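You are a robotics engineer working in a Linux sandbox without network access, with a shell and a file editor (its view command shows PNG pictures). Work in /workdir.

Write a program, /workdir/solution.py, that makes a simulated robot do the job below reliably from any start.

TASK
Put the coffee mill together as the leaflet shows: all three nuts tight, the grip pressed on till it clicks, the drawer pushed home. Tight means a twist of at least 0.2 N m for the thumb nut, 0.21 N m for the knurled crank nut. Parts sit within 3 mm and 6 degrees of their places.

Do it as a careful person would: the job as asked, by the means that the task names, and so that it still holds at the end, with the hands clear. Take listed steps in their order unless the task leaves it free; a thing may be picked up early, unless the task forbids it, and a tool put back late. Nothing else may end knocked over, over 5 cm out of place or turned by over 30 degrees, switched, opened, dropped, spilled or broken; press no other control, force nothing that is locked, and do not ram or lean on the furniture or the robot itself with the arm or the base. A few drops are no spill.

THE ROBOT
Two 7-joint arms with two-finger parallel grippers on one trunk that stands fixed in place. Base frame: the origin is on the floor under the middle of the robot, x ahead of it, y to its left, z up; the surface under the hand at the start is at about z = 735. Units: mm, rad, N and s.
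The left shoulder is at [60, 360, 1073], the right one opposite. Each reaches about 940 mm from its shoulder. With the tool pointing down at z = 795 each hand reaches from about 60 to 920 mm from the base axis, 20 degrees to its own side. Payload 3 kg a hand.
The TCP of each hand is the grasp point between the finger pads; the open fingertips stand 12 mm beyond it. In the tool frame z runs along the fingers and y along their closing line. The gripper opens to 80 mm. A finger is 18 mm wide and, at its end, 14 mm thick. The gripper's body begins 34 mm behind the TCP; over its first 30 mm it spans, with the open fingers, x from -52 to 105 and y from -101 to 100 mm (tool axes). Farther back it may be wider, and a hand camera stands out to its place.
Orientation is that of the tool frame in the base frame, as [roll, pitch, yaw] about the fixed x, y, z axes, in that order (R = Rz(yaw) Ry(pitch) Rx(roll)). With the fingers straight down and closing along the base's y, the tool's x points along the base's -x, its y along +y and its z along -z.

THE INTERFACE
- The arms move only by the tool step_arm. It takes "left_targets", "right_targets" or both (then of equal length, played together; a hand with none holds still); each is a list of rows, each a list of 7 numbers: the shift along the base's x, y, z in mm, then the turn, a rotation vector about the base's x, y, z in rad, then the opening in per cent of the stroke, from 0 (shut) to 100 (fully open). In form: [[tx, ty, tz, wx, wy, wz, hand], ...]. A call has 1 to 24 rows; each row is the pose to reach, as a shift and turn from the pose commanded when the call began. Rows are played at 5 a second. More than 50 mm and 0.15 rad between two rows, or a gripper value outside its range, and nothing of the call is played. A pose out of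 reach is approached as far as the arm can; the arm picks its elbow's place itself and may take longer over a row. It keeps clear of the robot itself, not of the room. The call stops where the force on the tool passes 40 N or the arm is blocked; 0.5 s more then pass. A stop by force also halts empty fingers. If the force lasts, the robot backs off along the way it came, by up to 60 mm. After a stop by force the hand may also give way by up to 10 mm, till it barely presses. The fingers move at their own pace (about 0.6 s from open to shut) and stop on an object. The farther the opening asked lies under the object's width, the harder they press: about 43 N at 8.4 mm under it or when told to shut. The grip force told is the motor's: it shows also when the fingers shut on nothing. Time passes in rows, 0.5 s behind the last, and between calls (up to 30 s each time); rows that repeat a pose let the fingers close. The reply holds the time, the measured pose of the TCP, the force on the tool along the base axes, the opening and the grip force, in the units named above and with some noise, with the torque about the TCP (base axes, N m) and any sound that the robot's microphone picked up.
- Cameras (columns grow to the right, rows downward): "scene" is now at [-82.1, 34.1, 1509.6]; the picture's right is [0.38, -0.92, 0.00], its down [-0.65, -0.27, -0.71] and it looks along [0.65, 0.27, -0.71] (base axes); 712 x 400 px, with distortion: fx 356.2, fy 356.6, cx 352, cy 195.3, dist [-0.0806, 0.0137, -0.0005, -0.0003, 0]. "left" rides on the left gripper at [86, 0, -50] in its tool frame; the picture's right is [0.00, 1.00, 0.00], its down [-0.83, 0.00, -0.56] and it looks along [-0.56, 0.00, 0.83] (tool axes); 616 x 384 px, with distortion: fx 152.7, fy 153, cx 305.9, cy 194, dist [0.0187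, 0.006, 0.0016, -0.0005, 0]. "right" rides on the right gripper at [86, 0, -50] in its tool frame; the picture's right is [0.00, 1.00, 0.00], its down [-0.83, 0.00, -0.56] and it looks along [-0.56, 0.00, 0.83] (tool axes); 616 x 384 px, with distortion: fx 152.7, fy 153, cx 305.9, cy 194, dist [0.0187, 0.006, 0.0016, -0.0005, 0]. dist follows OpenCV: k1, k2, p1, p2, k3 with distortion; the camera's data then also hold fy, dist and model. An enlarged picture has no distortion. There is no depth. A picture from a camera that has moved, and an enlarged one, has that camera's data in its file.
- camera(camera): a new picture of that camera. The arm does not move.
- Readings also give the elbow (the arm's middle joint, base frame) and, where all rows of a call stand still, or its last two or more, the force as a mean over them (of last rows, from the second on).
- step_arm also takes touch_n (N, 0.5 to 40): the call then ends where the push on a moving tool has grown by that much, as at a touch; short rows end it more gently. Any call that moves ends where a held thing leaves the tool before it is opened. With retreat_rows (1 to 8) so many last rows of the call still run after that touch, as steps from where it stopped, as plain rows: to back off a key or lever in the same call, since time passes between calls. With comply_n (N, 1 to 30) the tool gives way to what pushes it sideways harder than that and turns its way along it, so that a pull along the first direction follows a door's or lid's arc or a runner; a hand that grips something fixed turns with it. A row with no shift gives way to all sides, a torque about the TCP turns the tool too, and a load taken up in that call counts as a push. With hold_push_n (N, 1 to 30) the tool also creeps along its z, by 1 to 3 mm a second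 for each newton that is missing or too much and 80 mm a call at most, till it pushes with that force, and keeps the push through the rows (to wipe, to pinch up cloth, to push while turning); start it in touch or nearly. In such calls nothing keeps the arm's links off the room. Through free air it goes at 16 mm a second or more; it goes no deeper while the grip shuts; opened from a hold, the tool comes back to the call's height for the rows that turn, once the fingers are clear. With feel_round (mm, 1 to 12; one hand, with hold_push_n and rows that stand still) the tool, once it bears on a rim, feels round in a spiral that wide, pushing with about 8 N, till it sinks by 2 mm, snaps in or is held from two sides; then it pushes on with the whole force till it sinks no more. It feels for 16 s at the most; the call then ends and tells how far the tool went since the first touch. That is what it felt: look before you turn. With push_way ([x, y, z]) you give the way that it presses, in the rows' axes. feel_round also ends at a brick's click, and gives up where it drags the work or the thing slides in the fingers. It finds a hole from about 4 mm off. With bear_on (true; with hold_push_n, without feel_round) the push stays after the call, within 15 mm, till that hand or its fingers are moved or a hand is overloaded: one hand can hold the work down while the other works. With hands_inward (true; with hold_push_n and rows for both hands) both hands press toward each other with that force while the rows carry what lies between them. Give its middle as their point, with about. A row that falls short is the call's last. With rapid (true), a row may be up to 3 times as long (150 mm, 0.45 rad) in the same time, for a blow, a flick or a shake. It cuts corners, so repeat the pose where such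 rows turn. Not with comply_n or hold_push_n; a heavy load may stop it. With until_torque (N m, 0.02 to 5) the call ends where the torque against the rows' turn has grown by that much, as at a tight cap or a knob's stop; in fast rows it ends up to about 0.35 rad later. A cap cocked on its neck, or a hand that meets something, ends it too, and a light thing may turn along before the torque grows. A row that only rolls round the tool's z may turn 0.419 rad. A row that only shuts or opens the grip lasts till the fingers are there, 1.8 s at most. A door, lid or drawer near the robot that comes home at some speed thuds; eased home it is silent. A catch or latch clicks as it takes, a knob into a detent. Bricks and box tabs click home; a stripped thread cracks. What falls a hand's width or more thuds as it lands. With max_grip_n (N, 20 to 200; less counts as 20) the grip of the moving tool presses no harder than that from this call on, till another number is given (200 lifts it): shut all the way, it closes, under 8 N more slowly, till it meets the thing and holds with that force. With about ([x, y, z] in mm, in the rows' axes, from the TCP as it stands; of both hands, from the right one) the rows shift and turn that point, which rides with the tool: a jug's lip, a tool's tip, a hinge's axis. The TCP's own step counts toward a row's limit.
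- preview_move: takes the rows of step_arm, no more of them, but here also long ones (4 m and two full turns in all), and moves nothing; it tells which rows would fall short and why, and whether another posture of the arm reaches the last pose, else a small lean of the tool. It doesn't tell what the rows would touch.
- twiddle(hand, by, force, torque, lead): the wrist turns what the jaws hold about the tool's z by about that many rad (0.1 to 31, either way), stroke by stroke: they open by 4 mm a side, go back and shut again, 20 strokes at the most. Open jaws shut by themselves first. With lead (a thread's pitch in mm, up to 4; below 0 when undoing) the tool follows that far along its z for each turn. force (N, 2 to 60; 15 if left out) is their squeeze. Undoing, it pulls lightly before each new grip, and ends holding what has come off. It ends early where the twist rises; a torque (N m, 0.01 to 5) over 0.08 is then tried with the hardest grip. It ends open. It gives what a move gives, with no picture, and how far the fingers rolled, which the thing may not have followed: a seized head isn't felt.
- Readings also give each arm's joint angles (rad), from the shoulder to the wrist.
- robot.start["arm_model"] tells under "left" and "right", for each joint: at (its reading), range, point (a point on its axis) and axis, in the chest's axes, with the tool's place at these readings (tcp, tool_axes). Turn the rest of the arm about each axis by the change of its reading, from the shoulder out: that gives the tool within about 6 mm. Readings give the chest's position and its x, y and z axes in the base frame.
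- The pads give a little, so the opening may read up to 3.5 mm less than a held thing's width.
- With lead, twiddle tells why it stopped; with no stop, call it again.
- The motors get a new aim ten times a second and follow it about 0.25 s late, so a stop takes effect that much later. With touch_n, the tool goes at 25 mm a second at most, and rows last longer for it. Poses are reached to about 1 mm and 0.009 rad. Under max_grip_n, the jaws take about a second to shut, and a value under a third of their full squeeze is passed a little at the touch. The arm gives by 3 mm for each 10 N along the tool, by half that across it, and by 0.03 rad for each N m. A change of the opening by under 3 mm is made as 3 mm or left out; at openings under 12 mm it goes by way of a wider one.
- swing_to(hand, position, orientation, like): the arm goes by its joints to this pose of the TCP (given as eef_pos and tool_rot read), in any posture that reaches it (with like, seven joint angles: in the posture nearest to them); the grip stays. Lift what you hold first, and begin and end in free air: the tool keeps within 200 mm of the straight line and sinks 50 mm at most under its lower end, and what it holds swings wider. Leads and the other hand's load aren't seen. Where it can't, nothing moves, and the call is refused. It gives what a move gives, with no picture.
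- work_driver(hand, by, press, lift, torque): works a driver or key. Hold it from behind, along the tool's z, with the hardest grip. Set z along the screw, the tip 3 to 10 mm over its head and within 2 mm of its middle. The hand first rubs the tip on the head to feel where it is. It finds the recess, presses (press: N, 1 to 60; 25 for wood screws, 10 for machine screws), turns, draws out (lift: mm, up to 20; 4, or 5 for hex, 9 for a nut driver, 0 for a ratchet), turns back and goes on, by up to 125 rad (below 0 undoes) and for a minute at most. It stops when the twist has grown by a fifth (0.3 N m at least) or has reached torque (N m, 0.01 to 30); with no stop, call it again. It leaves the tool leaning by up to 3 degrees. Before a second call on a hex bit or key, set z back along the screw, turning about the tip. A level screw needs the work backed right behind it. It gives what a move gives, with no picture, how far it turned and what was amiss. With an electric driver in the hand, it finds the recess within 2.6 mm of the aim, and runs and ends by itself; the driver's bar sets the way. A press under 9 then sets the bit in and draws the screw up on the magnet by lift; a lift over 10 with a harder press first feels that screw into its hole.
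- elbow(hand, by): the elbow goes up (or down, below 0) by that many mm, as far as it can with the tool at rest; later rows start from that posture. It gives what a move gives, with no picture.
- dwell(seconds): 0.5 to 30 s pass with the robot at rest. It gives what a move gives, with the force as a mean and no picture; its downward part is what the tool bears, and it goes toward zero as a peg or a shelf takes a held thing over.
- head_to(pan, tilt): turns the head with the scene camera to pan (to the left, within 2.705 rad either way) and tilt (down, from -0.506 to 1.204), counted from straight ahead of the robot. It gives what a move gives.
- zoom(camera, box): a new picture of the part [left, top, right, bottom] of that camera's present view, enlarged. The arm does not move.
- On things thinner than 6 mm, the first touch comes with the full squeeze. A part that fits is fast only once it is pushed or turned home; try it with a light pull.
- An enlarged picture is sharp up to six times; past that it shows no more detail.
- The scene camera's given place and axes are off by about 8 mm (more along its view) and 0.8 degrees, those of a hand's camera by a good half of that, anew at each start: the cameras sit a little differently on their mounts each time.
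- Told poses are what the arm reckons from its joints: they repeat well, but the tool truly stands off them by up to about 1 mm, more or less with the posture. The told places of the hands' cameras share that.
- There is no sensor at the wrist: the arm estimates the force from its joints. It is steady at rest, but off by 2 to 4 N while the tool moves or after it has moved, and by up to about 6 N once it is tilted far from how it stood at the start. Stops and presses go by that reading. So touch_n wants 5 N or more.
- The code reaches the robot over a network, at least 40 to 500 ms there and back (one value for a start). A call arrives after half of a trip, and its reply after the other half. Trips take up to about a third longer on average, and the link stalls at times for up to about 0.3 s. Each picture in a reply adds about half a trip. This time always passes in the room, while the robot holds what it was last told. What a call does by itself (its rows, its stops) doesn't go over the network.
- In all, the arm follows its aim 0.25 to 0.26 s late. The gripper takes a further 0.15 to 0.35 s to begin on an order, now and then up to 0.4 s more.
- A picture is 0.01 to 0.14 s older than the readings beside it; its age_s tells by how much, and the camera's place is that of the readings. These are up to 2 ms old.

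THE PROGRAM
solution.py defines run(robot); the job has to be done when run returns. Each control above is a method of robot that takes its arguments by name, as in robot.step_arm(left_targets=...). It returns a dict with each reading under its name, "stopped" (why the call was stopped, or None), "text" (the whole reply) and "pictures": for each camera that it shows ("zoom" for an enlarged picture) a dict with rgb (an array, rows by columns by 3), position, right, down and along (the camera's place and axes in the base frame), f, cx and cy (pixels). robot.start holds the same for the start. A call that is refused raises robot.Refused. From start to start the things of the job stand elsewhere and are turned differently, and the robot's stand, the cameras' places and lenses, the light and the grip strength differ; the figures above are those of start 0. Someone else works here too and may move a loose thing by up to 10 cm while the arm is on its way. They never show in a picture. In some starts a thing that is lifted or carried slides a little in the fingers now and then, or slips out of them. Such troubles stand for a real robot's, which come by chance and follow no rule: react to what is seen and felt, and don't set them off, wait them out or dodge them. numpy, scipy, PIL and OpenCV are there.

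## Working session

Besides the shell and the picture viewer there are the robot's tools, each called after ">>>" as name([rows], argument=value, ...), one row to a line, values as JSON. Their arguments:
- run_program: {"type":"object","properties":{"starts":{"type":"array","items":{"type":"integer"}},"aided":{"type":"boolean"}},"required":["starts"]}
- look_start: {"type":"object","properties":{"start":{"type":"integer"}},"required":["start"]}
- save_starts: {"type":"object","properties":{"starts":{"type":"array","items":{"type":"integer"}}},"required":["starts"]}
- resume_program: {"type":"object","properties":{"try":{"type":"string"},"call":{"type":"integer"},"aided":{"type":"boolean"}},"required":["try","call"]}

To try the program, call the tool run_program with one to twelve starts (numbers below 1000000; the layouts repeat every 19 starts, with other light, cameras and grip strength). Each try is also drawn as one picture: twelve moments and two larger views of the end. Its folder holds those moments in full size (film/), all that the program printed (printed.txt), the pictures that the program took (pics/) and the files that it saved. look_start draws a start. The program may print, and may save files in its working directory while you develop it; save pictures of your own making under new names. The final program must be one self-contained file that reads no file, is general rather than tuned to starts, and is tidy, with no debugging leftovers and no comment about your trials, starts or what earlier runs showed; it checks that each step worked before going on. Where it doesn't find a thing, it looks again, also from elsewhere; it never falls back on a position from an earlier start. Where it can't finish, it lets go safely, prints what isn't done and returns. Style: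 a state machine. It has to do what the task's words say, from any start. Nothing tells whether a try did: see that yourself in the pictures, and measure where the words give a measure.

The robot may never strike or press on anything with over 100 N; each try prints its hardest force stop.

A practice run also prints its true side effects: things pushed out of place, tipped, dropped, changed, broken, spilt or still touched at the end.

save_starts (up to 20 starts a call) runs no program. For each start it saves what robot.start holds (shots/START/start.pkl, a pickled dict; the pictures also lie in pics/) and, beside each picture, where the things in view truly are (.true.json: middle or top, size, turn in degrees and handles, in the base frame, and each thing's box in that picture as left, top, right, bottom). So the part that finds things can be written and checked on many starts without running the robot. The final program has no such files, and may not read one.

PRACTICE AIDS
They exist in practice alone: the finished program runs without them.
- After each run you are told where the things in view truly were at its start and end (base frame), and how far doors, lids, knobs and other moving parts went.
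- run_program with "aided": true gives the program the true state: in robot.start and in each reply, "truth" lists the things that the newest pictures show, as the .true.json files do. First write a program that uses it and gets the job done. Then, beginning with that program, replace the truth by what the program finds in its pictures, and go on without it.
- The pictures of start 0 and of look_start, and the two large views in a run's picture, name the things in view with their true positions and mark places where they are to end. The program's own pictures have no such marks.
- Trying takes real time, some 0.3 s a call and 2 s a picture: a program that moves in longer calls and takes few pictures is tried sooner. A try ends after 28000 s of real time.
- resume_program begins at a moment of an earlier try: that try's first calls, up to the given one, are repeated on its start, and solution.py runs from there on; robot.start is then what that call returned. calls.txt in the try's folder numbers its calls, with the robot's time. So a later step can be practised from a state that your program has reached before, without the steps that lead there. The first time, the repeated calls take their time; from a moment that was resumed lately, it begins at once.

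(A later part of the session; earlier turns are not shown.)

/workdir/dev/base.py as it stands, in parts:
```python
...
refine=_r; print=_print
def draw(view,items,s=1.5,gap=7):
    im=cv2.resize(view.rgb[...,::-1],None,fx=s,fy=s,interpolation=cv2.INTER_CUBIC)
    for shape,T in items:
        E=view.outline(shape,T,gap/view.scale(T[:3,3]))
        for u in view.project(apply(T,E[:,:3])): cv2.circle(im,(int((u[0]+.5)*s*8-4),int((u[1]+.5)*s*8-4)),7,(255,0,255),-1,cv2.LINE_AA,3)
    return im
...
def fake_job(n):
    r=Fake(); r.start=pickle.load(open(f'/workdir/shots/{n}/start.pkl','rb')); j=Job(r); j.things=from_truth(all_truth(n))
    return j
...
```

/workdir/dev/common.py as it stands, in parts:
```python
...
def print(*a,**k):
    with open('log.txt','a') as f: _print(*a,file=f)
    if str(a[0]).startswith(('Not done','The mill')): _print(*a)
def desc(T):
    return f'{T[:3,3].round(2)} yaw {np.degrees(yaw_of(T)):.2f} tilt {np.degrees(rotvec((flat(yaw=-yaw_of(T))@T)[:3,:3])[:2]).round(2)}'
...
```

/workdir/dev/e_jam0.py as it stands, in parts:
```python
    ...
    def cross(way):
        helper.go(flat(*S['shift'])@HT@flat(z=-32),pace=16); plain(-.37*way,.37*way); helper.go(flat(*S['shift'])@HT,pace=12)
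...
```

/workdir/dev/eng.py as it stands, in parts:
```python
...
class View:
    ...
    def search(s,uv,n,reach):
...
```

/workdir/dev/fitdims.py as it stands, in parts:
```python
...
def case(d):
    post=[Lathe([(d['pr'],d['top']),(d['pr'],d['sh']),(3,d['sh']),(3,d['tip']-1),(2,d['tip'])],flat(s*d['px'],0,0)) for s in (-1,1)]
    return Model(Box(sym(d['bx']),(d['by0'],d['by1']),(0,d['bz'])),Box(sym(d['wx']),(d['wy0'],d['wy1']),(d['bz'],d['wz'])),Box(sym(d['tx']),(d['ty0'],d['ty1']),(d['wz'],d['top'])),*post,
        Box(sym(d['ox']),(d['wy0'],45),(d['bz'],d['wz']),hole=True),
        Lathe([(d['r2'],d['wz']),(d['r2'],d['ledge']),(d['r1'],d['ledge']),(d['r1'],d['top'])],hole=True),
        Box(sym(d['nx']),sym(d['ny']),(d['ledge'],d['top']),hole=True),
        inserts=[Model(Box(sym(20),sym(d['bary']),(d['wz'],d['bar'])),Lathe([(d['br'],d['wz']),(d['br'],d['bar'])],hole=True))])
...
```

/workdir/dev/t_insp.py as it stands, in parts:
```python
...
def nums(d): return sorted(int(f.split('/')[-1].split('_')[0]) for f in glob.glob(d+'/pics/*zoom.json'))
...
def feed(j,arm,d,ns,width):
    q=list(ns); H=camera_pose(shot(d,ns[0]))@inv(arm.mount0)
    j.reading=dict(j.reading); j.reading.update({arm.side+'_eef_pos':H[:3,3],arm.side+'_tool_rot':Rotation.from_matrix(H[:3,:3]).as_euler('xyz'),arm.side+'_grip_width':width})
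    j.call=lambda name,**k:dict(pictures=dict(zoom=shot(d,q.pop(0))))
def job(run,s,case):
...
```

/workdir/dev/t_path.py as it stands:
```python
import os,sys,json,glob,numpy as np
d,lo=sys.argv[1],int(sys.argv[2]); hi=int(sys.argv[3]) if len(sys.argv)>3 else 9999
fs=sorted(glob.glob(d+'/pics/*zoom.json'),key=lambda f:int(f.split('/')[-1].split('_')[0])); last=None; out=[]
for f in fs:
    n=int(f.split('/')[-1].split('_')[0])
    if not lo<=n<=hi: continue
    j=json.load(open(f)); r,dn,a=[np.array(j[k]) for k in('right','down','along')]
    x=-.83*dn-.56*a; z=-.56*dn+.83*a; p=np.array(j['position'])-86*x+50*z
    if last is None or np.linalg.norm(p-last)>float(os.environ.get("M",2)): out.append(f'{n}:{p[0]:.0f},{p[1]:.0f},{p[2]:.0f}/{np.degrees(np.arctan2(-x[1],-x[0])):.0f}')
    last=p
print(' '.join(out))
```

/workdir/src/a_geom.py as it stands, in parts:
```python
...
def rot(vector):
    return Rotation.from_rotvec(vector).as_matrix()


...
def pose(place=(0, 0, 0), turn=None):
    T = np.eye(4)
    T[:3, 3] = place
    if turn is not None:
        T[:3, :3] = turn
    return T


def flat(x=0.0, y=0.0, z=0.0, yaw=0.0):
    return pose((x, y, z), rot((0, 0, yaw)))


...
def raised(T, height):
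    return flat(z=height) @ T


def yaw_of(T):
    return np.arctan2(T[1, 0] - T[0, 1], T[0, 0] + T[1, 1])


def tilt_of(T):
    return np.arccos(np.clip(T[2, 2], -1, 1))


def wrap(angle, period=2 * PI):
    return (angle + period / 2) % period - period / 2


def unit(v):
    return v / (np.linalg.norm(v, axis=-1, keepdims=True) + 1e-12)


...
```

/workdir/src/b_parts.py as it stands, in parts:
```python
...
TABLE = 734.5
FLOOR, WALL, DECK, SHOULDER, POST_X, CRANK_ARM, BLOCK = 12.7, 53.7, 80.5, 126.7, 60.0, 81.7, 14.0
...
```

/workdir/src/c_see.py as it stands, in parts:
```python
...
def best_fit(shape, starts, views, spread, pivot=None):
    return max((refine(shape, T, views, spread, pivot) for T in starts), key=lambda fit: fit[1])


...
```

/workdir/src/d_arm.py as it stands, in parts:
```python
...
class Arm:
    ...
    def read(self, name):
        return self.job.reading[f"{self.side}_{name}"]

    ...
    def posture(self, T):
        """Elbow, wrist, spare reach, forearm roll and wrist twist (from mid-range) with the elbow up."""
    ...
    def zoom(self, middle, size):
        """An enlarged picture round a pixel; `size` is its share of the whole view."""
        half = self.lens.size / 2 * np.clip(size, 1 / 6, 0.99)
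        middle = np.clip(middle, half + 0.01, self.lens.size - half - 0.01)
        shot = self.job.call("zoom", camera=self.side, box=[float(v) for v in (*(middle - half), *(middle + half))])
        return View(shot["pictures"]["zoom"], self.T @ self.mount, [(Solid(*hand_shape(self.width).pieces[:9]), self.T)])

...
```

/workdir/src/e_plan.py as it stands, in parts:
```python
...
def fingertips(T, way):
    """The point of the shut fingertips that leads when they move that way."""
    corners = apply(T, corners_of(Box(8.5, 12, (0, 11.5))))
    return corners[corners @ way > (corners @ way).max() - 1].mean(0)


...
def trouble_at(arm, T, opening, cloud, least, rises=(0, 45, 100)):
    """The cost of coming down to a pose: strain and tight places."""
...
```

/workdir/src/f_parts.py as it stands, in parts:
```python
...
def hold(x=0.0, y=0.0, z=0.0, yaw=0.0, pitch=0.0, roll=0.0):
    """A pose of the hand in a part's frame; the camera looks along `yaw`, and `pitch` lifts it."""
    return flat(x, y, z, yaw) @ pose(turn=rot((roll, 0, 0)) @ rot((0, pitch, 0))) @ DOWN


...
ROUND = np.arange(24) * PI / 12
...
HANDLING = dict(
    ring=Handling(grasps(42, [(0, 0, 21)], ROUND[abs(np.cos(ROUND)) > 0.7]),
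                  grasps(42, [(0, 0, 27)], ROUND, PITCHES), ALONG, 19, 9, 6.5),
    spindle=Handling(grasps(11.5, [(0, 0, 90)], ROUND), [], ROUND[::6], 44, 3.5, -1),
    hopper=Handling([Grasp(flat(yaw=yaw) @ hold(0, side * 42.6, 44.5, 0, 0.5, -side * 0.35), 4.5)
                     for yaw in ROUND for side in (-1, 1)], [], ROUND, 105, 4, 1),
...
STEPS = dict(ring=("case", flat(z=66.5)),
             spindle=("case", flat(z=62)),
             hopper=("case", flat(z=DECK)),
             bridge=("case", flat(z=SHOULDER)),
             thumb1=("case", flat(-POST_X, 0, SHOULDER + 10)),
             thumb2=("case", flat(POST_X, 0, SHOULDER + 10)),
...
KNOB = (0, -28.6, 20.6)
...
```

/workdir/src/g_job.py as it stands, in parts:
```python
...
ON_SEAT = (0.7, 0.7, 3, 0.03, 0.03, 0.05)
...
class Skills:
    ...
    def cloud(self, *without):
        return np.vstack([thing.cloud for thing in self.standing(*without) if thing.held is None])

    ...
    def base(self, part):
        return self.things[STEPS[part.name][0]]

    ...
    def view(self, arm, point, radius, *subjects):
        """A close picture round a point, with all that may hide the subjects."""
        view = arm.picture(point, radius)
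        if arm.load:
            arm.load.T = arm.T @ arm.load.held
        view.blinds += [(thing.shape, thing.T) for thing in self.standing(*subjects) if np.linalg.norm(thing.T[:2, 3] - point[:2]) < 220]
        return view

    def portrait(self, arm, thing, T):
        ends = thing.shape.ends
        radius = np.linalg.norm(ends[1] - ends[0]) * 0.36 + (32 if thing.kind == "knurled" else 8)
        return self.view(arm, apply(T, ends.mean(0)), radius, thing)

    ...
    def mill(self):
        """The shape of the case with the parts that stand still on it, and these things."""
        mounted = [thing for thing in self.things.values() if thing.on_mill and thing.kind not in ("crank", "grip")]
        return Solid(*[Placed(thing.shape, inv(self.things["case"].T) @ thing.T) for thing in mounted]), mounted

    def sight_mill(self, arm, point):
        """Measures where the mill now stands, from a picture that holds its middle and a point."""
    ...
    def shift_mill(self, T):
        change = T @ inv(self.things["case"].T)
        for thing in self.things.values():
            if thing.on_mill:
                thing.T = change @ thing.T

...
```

```bash
cd /workdir; python3 dev/t_path.py runs/072_start88 765 1120; echo; python3 - <<'E'
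import glob
for s in (89,):
    print(max(int(f.split('/')[-1].split('_')[0]) for f in glob.glob(f'runs/072_start{s}/pics/*zoom.json')))
E
python3 dev/t_path.py runs/072_start89 740; cat dev/base.py; cat > /tmp/t88.py <<'E'
exec(open('/workdir/dev/t_insp.py').read().split("if __name__")[0])
j,d=job('072',88,(642,372,-39)); arm=j.arms[1]; case=j.things['case']; dr=j.things['drawer']
j.things['knurled'].on_mill=True
for n in ('block','leaflet','grip'): j.missing.append(j.things[n])
ims=[]
T0=case.T.copy()
for n in (772,800,804,978):
    if n not in nums(d): n-=1
    j.shift_mill(T0)
    feed(j,arm,d,(n,),56); arm.load=dr
    g=min(HANDLING['drawer'].grasps,key=lambda g:tilt_of(arm.T@inv(g.T))+abs(wrap(yaw_of(arm.T@inv(g.T))-yaw_of(case.T)))); dr.held=inv(g.T)
    shape,mounted=j.mill()
    v=j.view(arm,case.T[:3,3],50,*mounted)
    T,share=refine(shape,case.T,[v],(2,2,0.25,0.001,0.001,0.03)); print(n,desc(arm.T),desc(g.T),'fit',desc(T),share)
    ims.append(draw(v,[(shape,T),(dr.shape,arm.T@dr.held)],1.2,5))
cv2.imwrite('/tmp/m.png',np.vstack([np.hstack(ims[k:k+2]) for k in (0,2)]))
E
time python3 /tmp/t88.py
```

```text
765:740,138,766/-163 767:740,138,795/-163 771:545,256,781/51 776:632,33,790/-30 783:616,373,1056/0 789:633,32,852/-30 791:633,32,792/-30 794:633,33,766/-29 796:634,33,795/-29 799:545,255,783/51 803:557,269,780/50 806:547,254,781/51 810:559,266,780/52 813:549,254,781/51 817:560,266,779/52 820:550,252,781/52 825:560,266,780/52 832:632,32,791/-30 842:634,33,853/-30 844:635,31,791/-30 847:634,32,766/-30 849:634,31,796/-30 854:594,125,1056/60 861:618,114,895/90 863:623,108,895/-30 866:599,111,852/-0 868:599,110,792/-0 871:599,111,766/0 873:599,111,796/0 876:542,252,783/53 880:561,266,780/53 883:557,242,782/57 887:567,259,780/56 890:557,243,781/56 895:567,260,780/55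 898:558,242,781/56 902:568,260,780/56 908:634,13,790/30 914:634,13,852/30 916:634,14,792/30 919:634,13,766/30 921:634,13,796/30 924:554,237,784/54 928:568,260,780/54 931:558,243,781/54 935:555,268,781/52 938:559,244,780/57 942:570,260,780/57 945:558,245,781/57 950:582,248,780/65 957:634,13,790/30 963:634,13,852/30 965:634,14,792/30 968:635,13,765/30 970:635,13,795/30 973:548,239,783/57 977:576,280,780/56 987:545,273,909/-150 991:545,273,965/-150 994:547,272,871/-150 1004:512,252,1045/-150 1010:540,271,884/-150 1016:589,300,895/0 1022:573,285,863/52 1024:574,284,804/52 1027:574,284,774/51 1030:574,284,805/51 1045:543,28,794/30 1050:540,25,793/30 1109:541,25,793/30

973
750:608,484,951/-123 789:608,482,988/-32 802:424,456,848/-30 804:425,456,787/-30 807:426,455,761/-30 809:426,456,791/-30 812:607,402,949/-44 818:608,401,936/-44 822:608,401,966/-44 836:585,137,853/-76 838:586,136,791/-76 841:586,136,765/-76 843:587,137,795/-76 846:456,478,781/2 850:507,482,779/2 966:525,481,919/-30 972:608,484,989/-32
import sys,os
src=''.join(open(f'/workdir/src/{n}').read() for n in sorted(os.listdir('/workdir/src')) if n.endswith('.py'))
exec(compile(src,'src','exec'))
_r=refine
exec(compile(open('/workdir/dev/common.py').read(),'common','exec'))
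refine=_r; print=_print
def draw(view,items,s=1.5,gap=7):
    im=cv2.resize(view.rgb[...,::-1],None,fx=s,fy=s,interpolation=cv2.INTER_CUBIC)
    for shape,T in items:
        E=view.outline(shape,T,gap/view.scale(T[:3,3]))
        for u in view.project(apply(T,E[:,:3])): cv2.circle(im,(int((u[0]+.5)*s*8-4),int((u[1]+.5)*s*8-4)),7,(255,0,255),-1,cv2.LINE_AA,3)
    return im
class Fake: pass
def fake_job(n):
    r=Fake(); r.start=pickle.load(open(f'/workdir/shots/{n}/start.pkl','rb')); j=Job(r); j.things=from_truth(all_truth(n))
    return j
def loadfit(p):
    kind,rgb,f,c,cam,T,rd=pickle.load(open(p,'rb'))
    v=View(dict(rgb=rgb,f=f[0],fy=f[1],cx=c[0],cy=c[1]),cam)
    hs=[(pose(rd[s+'_eef_pos'],Rotation.from_euler('xyz',rd[s+'_tool_rot']).as_matrix()),rd[s+'_grip_width']) for s in('left','right')]
    H,w=min(hs,key=lambda h:np.linalg.norm(h[0][:3,3]-cam[:3,3])); v.blinds=[(Solid(*hand_shape(w).pieces[:9]),H)]; v.hand=H; v.w=w
    return kind,v,T
def mkview(v):
    w=View(dict(rgb=v[0],f=v[1][0],fy=v[1][1],cx=v[2][0],cy=v[2][1]),v[3]); w.blinds=[(Solid(*hand_shape(v[5]).pieces[:9]),v[4])]; return wTraceback (most recent call last):
  File "/tmp/t88.py", line 4, in <module>
    for n in ('block','leaflet','grip'): j.missing.append(j.things[n])
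                                                          ~~~~~~~~^^^
KeyError: 'leaflet'

real	0m1.133s
user	0m1.066s
sys	0m0.210s
```

View /tmp/m.png

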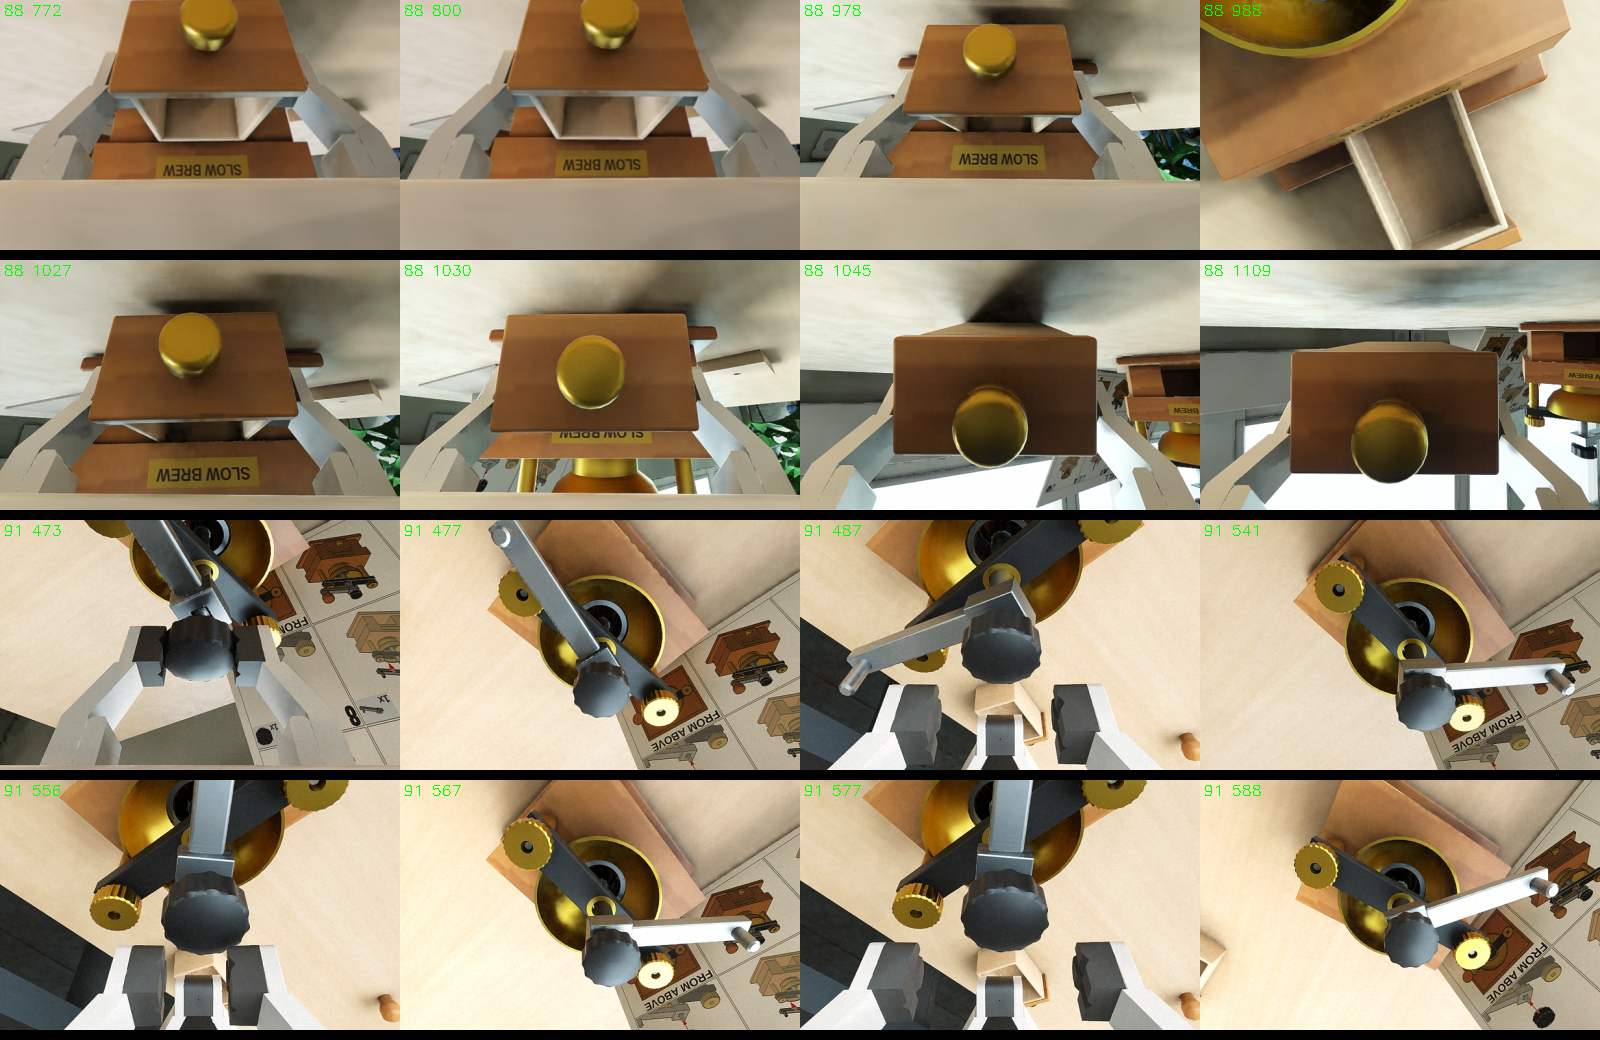

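```bash
cd /workdir; cat > /tmp/t88.py <<'E'
exec(open('/workdir/dev/t_insp.py').read().split("if __name__")[0])
j,d=job('072',88,(642,372,-39)); arm=j.arms[1]; case=j.things['case']; dr=j.things['drawer']
j.things['knurled'].on_mill=True
j.missing=[t for t in j.things.values() if not t.on_mill and t is not dr]
ims=[]; T0=case.T.copy(); N=nums(d)
for n in (772,800,804,807,884,932,946,978):
    feed(j,arm,d,(n,),56); arm.load=dr
    g=min(HANDLING['drawer'].grasps,key=lambda g:tilt_of(arm.T@inv(g.T))+abs(wrap(yaw_of(arm.T@inv(g.T))-yaw_of(case.T)))); dr.held=inv(g.T)
    shape,mounted=j.mill()
    v=j.view(arm,case.T[:3,3],50,*mounted)
    for sw in (0.03,0.004):
        T,share=refine(shape,case.T,[v],(2,2,0.25,0.001,0.001,sw)); print(n,sw,'front',desc(inv(T0@flat(y=-WALL))@T@flat(y=-WALL)),round(share,2),end=' | ')
    print()
    if n in (800,978): ims.append(draw(v,[(shape,T),(dr.shape,arm.T@dr.held)],1.0,5))
j,d=job('072',91,(0,float(sys.argv[1]),0)) if 0 else (None,None)
cv2.imwrite('/tmp/m88.png',np.hstack(ims))
E
cat > /tmp/t89.py <<'E'
exec(open('/workdir/dev/base.py').read())
j=fake_job(89); arm=j.arms[0]; case=j.things['case']; case.T=flat(607,484,TABLE,np.radians(-89))
print({k:np.round(v,2).tolist() for k,v in j.robot.start['arm_model']['left'].items() if k=='range'}, arm.shoulder)
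for name in STEPS:
    th=j.things[name]; th.T=j.base(th).T@STEPS[name][1]; th.on_mill=name!='drawer'
home=case.T@STEPS['drawer'][1]; cloud=j.cloud(j.things['drawer']); C=[]
def bend(T):
    e,w,sp,roll,tw=arm.posture(T); h=unit(np.cross((0,0,1),w-arm.shoulder)); f=unit(rot(0.212*h)@(w-e))
    return f'{np.arcsin(np.cross(f,T[:3,2])@h):.2f}/{roll:.2f}/{sp:.0f}'
for yaw,lean in product(ROUND[abs(np.sin(ROUND))>0.6],(0.3,0.45,0.6,0.75,0.9)):
    T=pose(turn=rot((lean,0,0)))@hold(yaw=yaw); T=pose(KNOB-fingertips(T,(0,1,0)))@T
    S=home@flat(y=-78)@T
    c=2*abs(np.cos(yaw))+trouble_at(arm,home@T,0,cloud,3,(0,))+trouble_at(arm,S,0,cloud,3)
    if np.isfinite(c): C.append((c,yaw,lean,S,home@T))
C.sort(key=lambda c:c[0])
for c,yaw,lean,S,H in C[:30]: print(f'{c:.1f} yaw {yaw:.2f} lean {lean} tw {arm.posture(S)[4]:.2f} home',bend(H),'start',[bend(raised(S,r)) for r in (0,80,150,300)])
missed=[]
for k in range(23):
    def pen(T): return sum(2+6*(abs(T-o)[:3,:3].max()<0.3) for o in missed if np.linalg.norm((T-o)[:2,3])<60)
    b=min(C,key=lambda c:c[0]+pen(c[3])+pen(c[4])); missed.append(b[3]); print(f'{k}:{b[1]:.2f}/{b[2]}',end=' ')
E
cat > /tmp/t91.py <<'E'
exec(open('/workdir/dev/t_insp.py').read().split("if __name__")[0])
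c=fake_job(91).things['case'].T; print(desc(c))
j,d=job('072',91,(c[0,3],c[1,3],np.degrees(yaw_of(c)))); nut=j.things['knurled']; N=nums(d); print([n for n in N if 465<n<600])
j.missing=[t for t in j.things.values() if not t.on_mill and t is not nut]; j.things['crank'].on_mill=False; j.missing.append(j.things['crank'])
arm=j.arms[int(c[1,3]<0)]; ims=[]
for n in (486,555,576):
    feed(j,arm,d,(n,n+1),41)
    try: j.sight_mill(arm,nut.T[:3,3])
    except Trouble as e: print(e)
    seat=j.base(nut).T@STEPS['knurled'][1]; v=j.portrait(arm,nut,seat)
    T,share=best_fit(nut.shape,search(nut.shape,raised(seat,10),[v],(np.array([0,0,1.]),np.zeros(3)),14,1,[np.eye(4)])[:3],[v],ON_SEAT)
    print(n,desc(arm.T),'case',desc(j.things['case'].T),'nut',desc(inv(seat)@T),share)
    ims.append(draw(v,[(nut.shape,T),(j.things['bridge'].shape,j.things['bridge'].T)],1.0,7))
cv2.imwrite('/tmp/m91.png',np.hstack(ims))
E
(timeout 40 python3 /tmp/t88.py > /tmp/o88 2>&1 &  timeout 40 python3 /tmp/t89.py > /tmp/o89 2>&1; timeout 30 python3 /tmp/t91.py > /tmp/o91 2>&1; wait); cat /tmp/o88 /tmp/o89; echo; cat /tmp/o91; python3 dev/t_path.py runs/072_start91 440 610; sed -n '487,541p' runs/072_start91/calls.txt | awk '{printf "%s ", $2}'; grep -n "spindle\|knurled\|crank\|case" src/b_parts.py | cut -c1-220
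```

```text
772 0.03 front [-0.48 -0.74 -0.09] yaw -0.06 tilt [ 0.01 -0.  ] 0.47 | 772 0.004 front [-0.57 -0.74 -0.09] yaw -0.00 tilt [ 0.01 -0.  ] 0.47 | 
800 0.03 front [1.43 1.27 0.15] yaw 1.19 tilt [-0.01 -0.01] 0.55 | 800 0.004 front [ 0.37 -0.05  0.  ] yaw 0.01 tilt [-0. -0.] 0.39 | 
804 0.03 front [-1.44 -0.11  0.02] yaw -0.77 tilt [-0.  0.] 0.57 | 804 0.004 front [-0.95 -0.32  0.01] yaw -0.01 tilt [-0.  0.] 0.51 | 
807 0.03 front [0.96 0.42 0.04] yaw 0.87 tilt [-0.   -0.01] 0.43 | 807 0.004 front [0.67 0.04 0.01] yaw 0.01 tilt [-0. -0.] 0.37 | 
884 0.03 front [ 0.09 -1.53 -0.3 ] yaw -0.25 tilt [0.02 0.  ] 0.92 | 884 0.004 front [ 0.07 -1.8  -0.29] yaw 0.00 tilt [0.02 0.  ] 0.89 | 
932 0.03 front [ 0.57 -0.73 -0.16] yaw 0.03 tilt [0.01 0.  ] 0.72 | 932 0.004 front [ 0.53 -0.82 -0.16] yaw 0.00 tilt [0.01 0.  ] 0.72 | 
946 0.03 front [ 0.42 -0.59 -0.19] yaw 0.12 tilt [0.01 0.  ] 0.82 | 946 0.004 front [ 0.39 -0.59 -0.19] yaw 0.00 tilt [0.01 0.  ] 0.82 | 
978 0.03 front [ 1.1   0.18 -0.18] yaw 0.61 tilt [0.01 0.  ] 0.63 | 978 0.004 front [-0.22 -0.82 -0.2 ] yaw -0.02 tilt [0.01 0.  ] 0.69 | 
{'range': [[-2.86, 2.86], [-1.73, 1.73], [-2.86, 2.86], [0.1, 3.04], [-2.86, 2.86], [-0.58, 3.12], [-3.65, 2.08]]} [  60.   360.2 1073. ]
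1.1 yaw 1.57 lean 0.45 tw 0.64 home -0.43/0.36/378 start ['-0.58/0.33/444', '-0.29/0.64/469', '-0.03/0.63/492', '0.55/0.25/444']
1.3 yaw 1.57 lean 0.3 tw 0.71 home -0.17/0.55/361 start ['-0.32/0.36/435', '-0.06/0.31/462', '0.21/0.35/463', '0.74/0.14/412']
1.4 yaw 1.31 lean 0.45 tw 0.38 home -0.45/0.32/383 start ['-0.60/0.30/448', '-0.31/0.58/476', '-0.04/0.54/497', '0.56/0.24/450']
1.4 yaw 1.57 lean 0.6 tw 0.60 home -0.67/0.33/383 start ['-0.81/0.34/443', '-0.56/0.49/482', '-0.22/0.95/482', '0.36/0.44/472']
1.8 yaw 1.83 lean 0.45 tw 0.89 home -0.42/0.39/377 start ['-0.57/0.36/442', '-0.28/0.69/465', '-0.03/0.64/491', '0.55/0.27/443']
1.9 yaw 1.05 lean 0.45 tw 0.11 home -0.45/0.33/383 start ['-0.60/0.31/448', '-0.31/0.59/476', '-0.05/0.53/497', '0.55/0.24/450']
2.1 yaw 5.24 lean 0.6 tw -2.03 home -0.67/0.34/383 start ['-0.81/0.36/442', '-0.56/0.51/482', '-0.22/0.97/482', '0.35/0.46/474']
2.2 yaw 2.36 lean 0.6 tw 1.37 home -0.68/0.33/384 start ['-0.82/0.35/444', '-0.57/0.49/484', '-0.23/0.94/486', '0.35/0.45/477']
2.2 yaw 2.09 lean 0.6 tw 1.11 home -0.67/0.34/383 start ['-0.81/0.36/442', '-0.56/0.51/482', '-0.22/0.97/482', '0.35/0.46/474']
2.2 yaw 5.50 lean 0.6 tw -1.77 home -0.68/0.33/384 start ['-0.82/0.35/444', '-0.57/0.49/484', '-0.23/0.94/486', '0.35/0.45/477']
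2.3 yaw 1.31 lean 0.3 tw 0.44 home -0.19/0.48/368 start ['-0.34/0.32/440', '0.06/0.20/403', '0.20/0.33/469', '0.74/0.13/417']
2.3 yaw 4.97 lean 0.9 tw -2.36 home -1.03/0.37/362 start ['-1.07/0.45/411', '-0.96/0.49/468', '-0.74/0.60/502', '-0.03/1.47/455']
2.3 yaw 2.09 lean 0.45 tw 1.15 home -0.43/0.37/379 start ['-0.58/0.35/444', '-0.29/0.66/469', '-0.04/0.60/493', '0.55/0.27/446']
2.4 yaw 1.83 lean 0.3 tw 0.97 home -0.17/0.60/359 start ['-0.32/0.39/433', '-0.06/0.36/462', '0.21/0.37/462', '0.74/0.15/411']
2.4 yaw 0.79 lean 0.45 tw -0.15 home -0.45/0.34/383 start ['-0.60/0.32/448', '-0.31/0.61/475', '-0.05/0.54/497', '0.55/0.25/450']
2.5 yaw 4.97 lean 0.75 tw -2.33 home -0.87/0.36/375 start ['-0.98/0.40/430', '-0.78/0.48/479', '-0.50/0.70/500', '0.16/0.83/487']
2.5 yaw 5.24 lean 0.75 tw -2.07 home -0.88/0.35/377 start ['-0.99/0.39/431', '-0.80/0.47/481', '-0.51/0.68/503', '0.15/0.82/490']
2.7 yaw 5.50 lean 0.45 tw -1.73 home -0.44/0.36/381 start ['-0.59/0.34/446', '-0.30/0.63/472', '-0.04/0.57/496', '0.55/0.26/449']
2.7 yaw 1.83 lean 0.6 tw 0.85 home -0.66/0.35/381 start ['-0.80/0.37/440', '-0.55/0.52/479', '-0.21/1.00/477', '0.36/0.47/471']
2.8 yaw 5.24 lean 0.45 tw -1.99 home -0.43/0.37/379 start ['-0.58/0.35/444', '-0.29/0.66/469', '-0.04/0.60/493', '0.55/0.27/446']
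2.8 yaw 1.05 lean 0.3 tw 0.17 home -0.19/0.48/368 start ['-0.35/0.33/441', '0.05/0.20/405', '0.20/0.34/470', '0.74/0.13/418']
2.8 yaw 2.36 lean 0.45 tw 1.41 home -0.44/0.36/381 start ['-0.59/0.34/446', '-0.30/0.63/472', '-0.04/0.57/496', '0.55/0.26/449']
2.9 yaw 2.09 lean 0.3 tw 1.22 home -0.18/0.56/363 start ['-0.33/0.38/436', '0.08/0.28/391', '0.21/0.37/465', '0.74/0.15/414']
3.8 yaw 0.79 lean 0.3 tw -0.09 home -0.19/0.50/368 start ['-0.34/0.34/440', '0.06/0.21/403', '0.20/0.35/469', '0.74/0.14/418']
3.9 yaw 2.36 lean 0.3 tw 1.48 home -0.18/0.53/366 start ['-0.34/0.36/438', '0.07/0.24/398', '0.20/0.37/467', '0.74/0.14/416']
0:1.57/0.45 1:1.05/0.45 2:5.24/0.6 3:2.36/0.6 4:1.57/0.45 5:1.05/0.45 6:5.24/0.6 7:2.36/0.6 8:1.57/0.45 9:1.05/0.45 10:5.24/0.6 11:2.36/0.6 12:1.57/0.45 13:1.05/0.45 14:5.24/0.6 15:2.36/0.6 16:1.57/0.45 17:1.05/0.45 18:5.24/0.6 19:2.36/0.6 20:1.57/0.45 21:1.05/0.45 22:5.24/0.6 
[668.  395.  734.5] yaw -177.00 tilt [0. 0.]
[473, 477, 478, 486, 487, 541, 542, 547, 548, 555, 556, 567, 568, 576, 577, 583, 587, 588, 589, 591, 592, 593, 595, 596]
486 [663.83 394.36 952.04] yaw 78.46 tilt [-174.76   41.47] case [665.48 394.11 734.55] yaw -175.73 tilt [-0.01 -0.  ] nut [-0.23 -0.    5.66] yaw -0.00 tilt [ 0.15 -0.5 ] 0.5578947368421052
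555 [668.76 399.4  951.02] yaw -106.42 tilt [ 34.37 176.4 ] case [670.56 398.95 734.34] yaw -179.74 tilt [-0.01 -0.  ] nut [-0.21 -0.1   8.83] yaw 0.00 tilt [ 0.39 -0.33] 0.4489795918367347
576 [669.27 398.17 950.71] yaw -26.27 tilt [-140.32 -112.43] case [670.77 398.64 734.21] yaw -179.72 tilt [-0.01 -0.  ] nut [-0.01 -0.08  8.99] yaw 0.02 tilt [ 0.13 -0.09] 0.4444444444444444
442:591,-22,833/-75 444:592,-21,773/-75 448:592,-21,752/-75 450:592,-21,782/-75 453:665,393,938/-37 473:665,394,927/-36 477:666,393,996/-42 486:665,395,953/-128 541:665,394,995/-42 555:670,400,952/-128 567:672,398,996/-41 576:670,399,951/-129 583:270,650,1150/-0 587:676,390,1030/-60 591:675,407,1031/60 595:675,404,994/-41 605:670,398,951/-129
1112.9 1114.5 1116.2 1118.7 1121.1 1123.0 1124.6 1126.1 1130.5 1133.0 1137.7 1139.9 1144.0 1144.1 1148.1 1157.5 1158.3 1159.4 1159.5 1163.5 1174.7 1178.3 1179.9 1181.7 1183.5 1188.6 1188.7 1189.4 1190.8 1192.8 1193.8 1198.7 1200.0 1202.6 1207.5 1209.7 1213.8 1215.3 1215.5 1216.2 1228.1 1231.7 1233.2 1234.8 1236.7 1241.3 1241.4 1242.3 1243.6 1244.6 1249.3 1250.6 1253.0 1253.2 1258.4 24:    case=Solid(
32:    spindle=Solid(Turned([(4, -8), (4, 0), (13.3, 0), (7.1, 27), (6, 27), (6, 93.6)]),
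41:    crank=Solid(Box(10.9, 10.9, (0, 11.9)), Box((10.9, 90.2), 6.55, (0, 8.8)),
43:    knurled=Solid(Turned([(9, 0), (9, 3.7), (14.6, 5.4), (14.6, 15.6), (13.6, 16.7), (7, 19.8), (1, 20)], smooth=(3, 4, 5, 6)),
65:SHAPES["stand"] = Solid(SHAPES["block"], Placed(SHAPES["spindle"], flat(z=BLOCK)))
```

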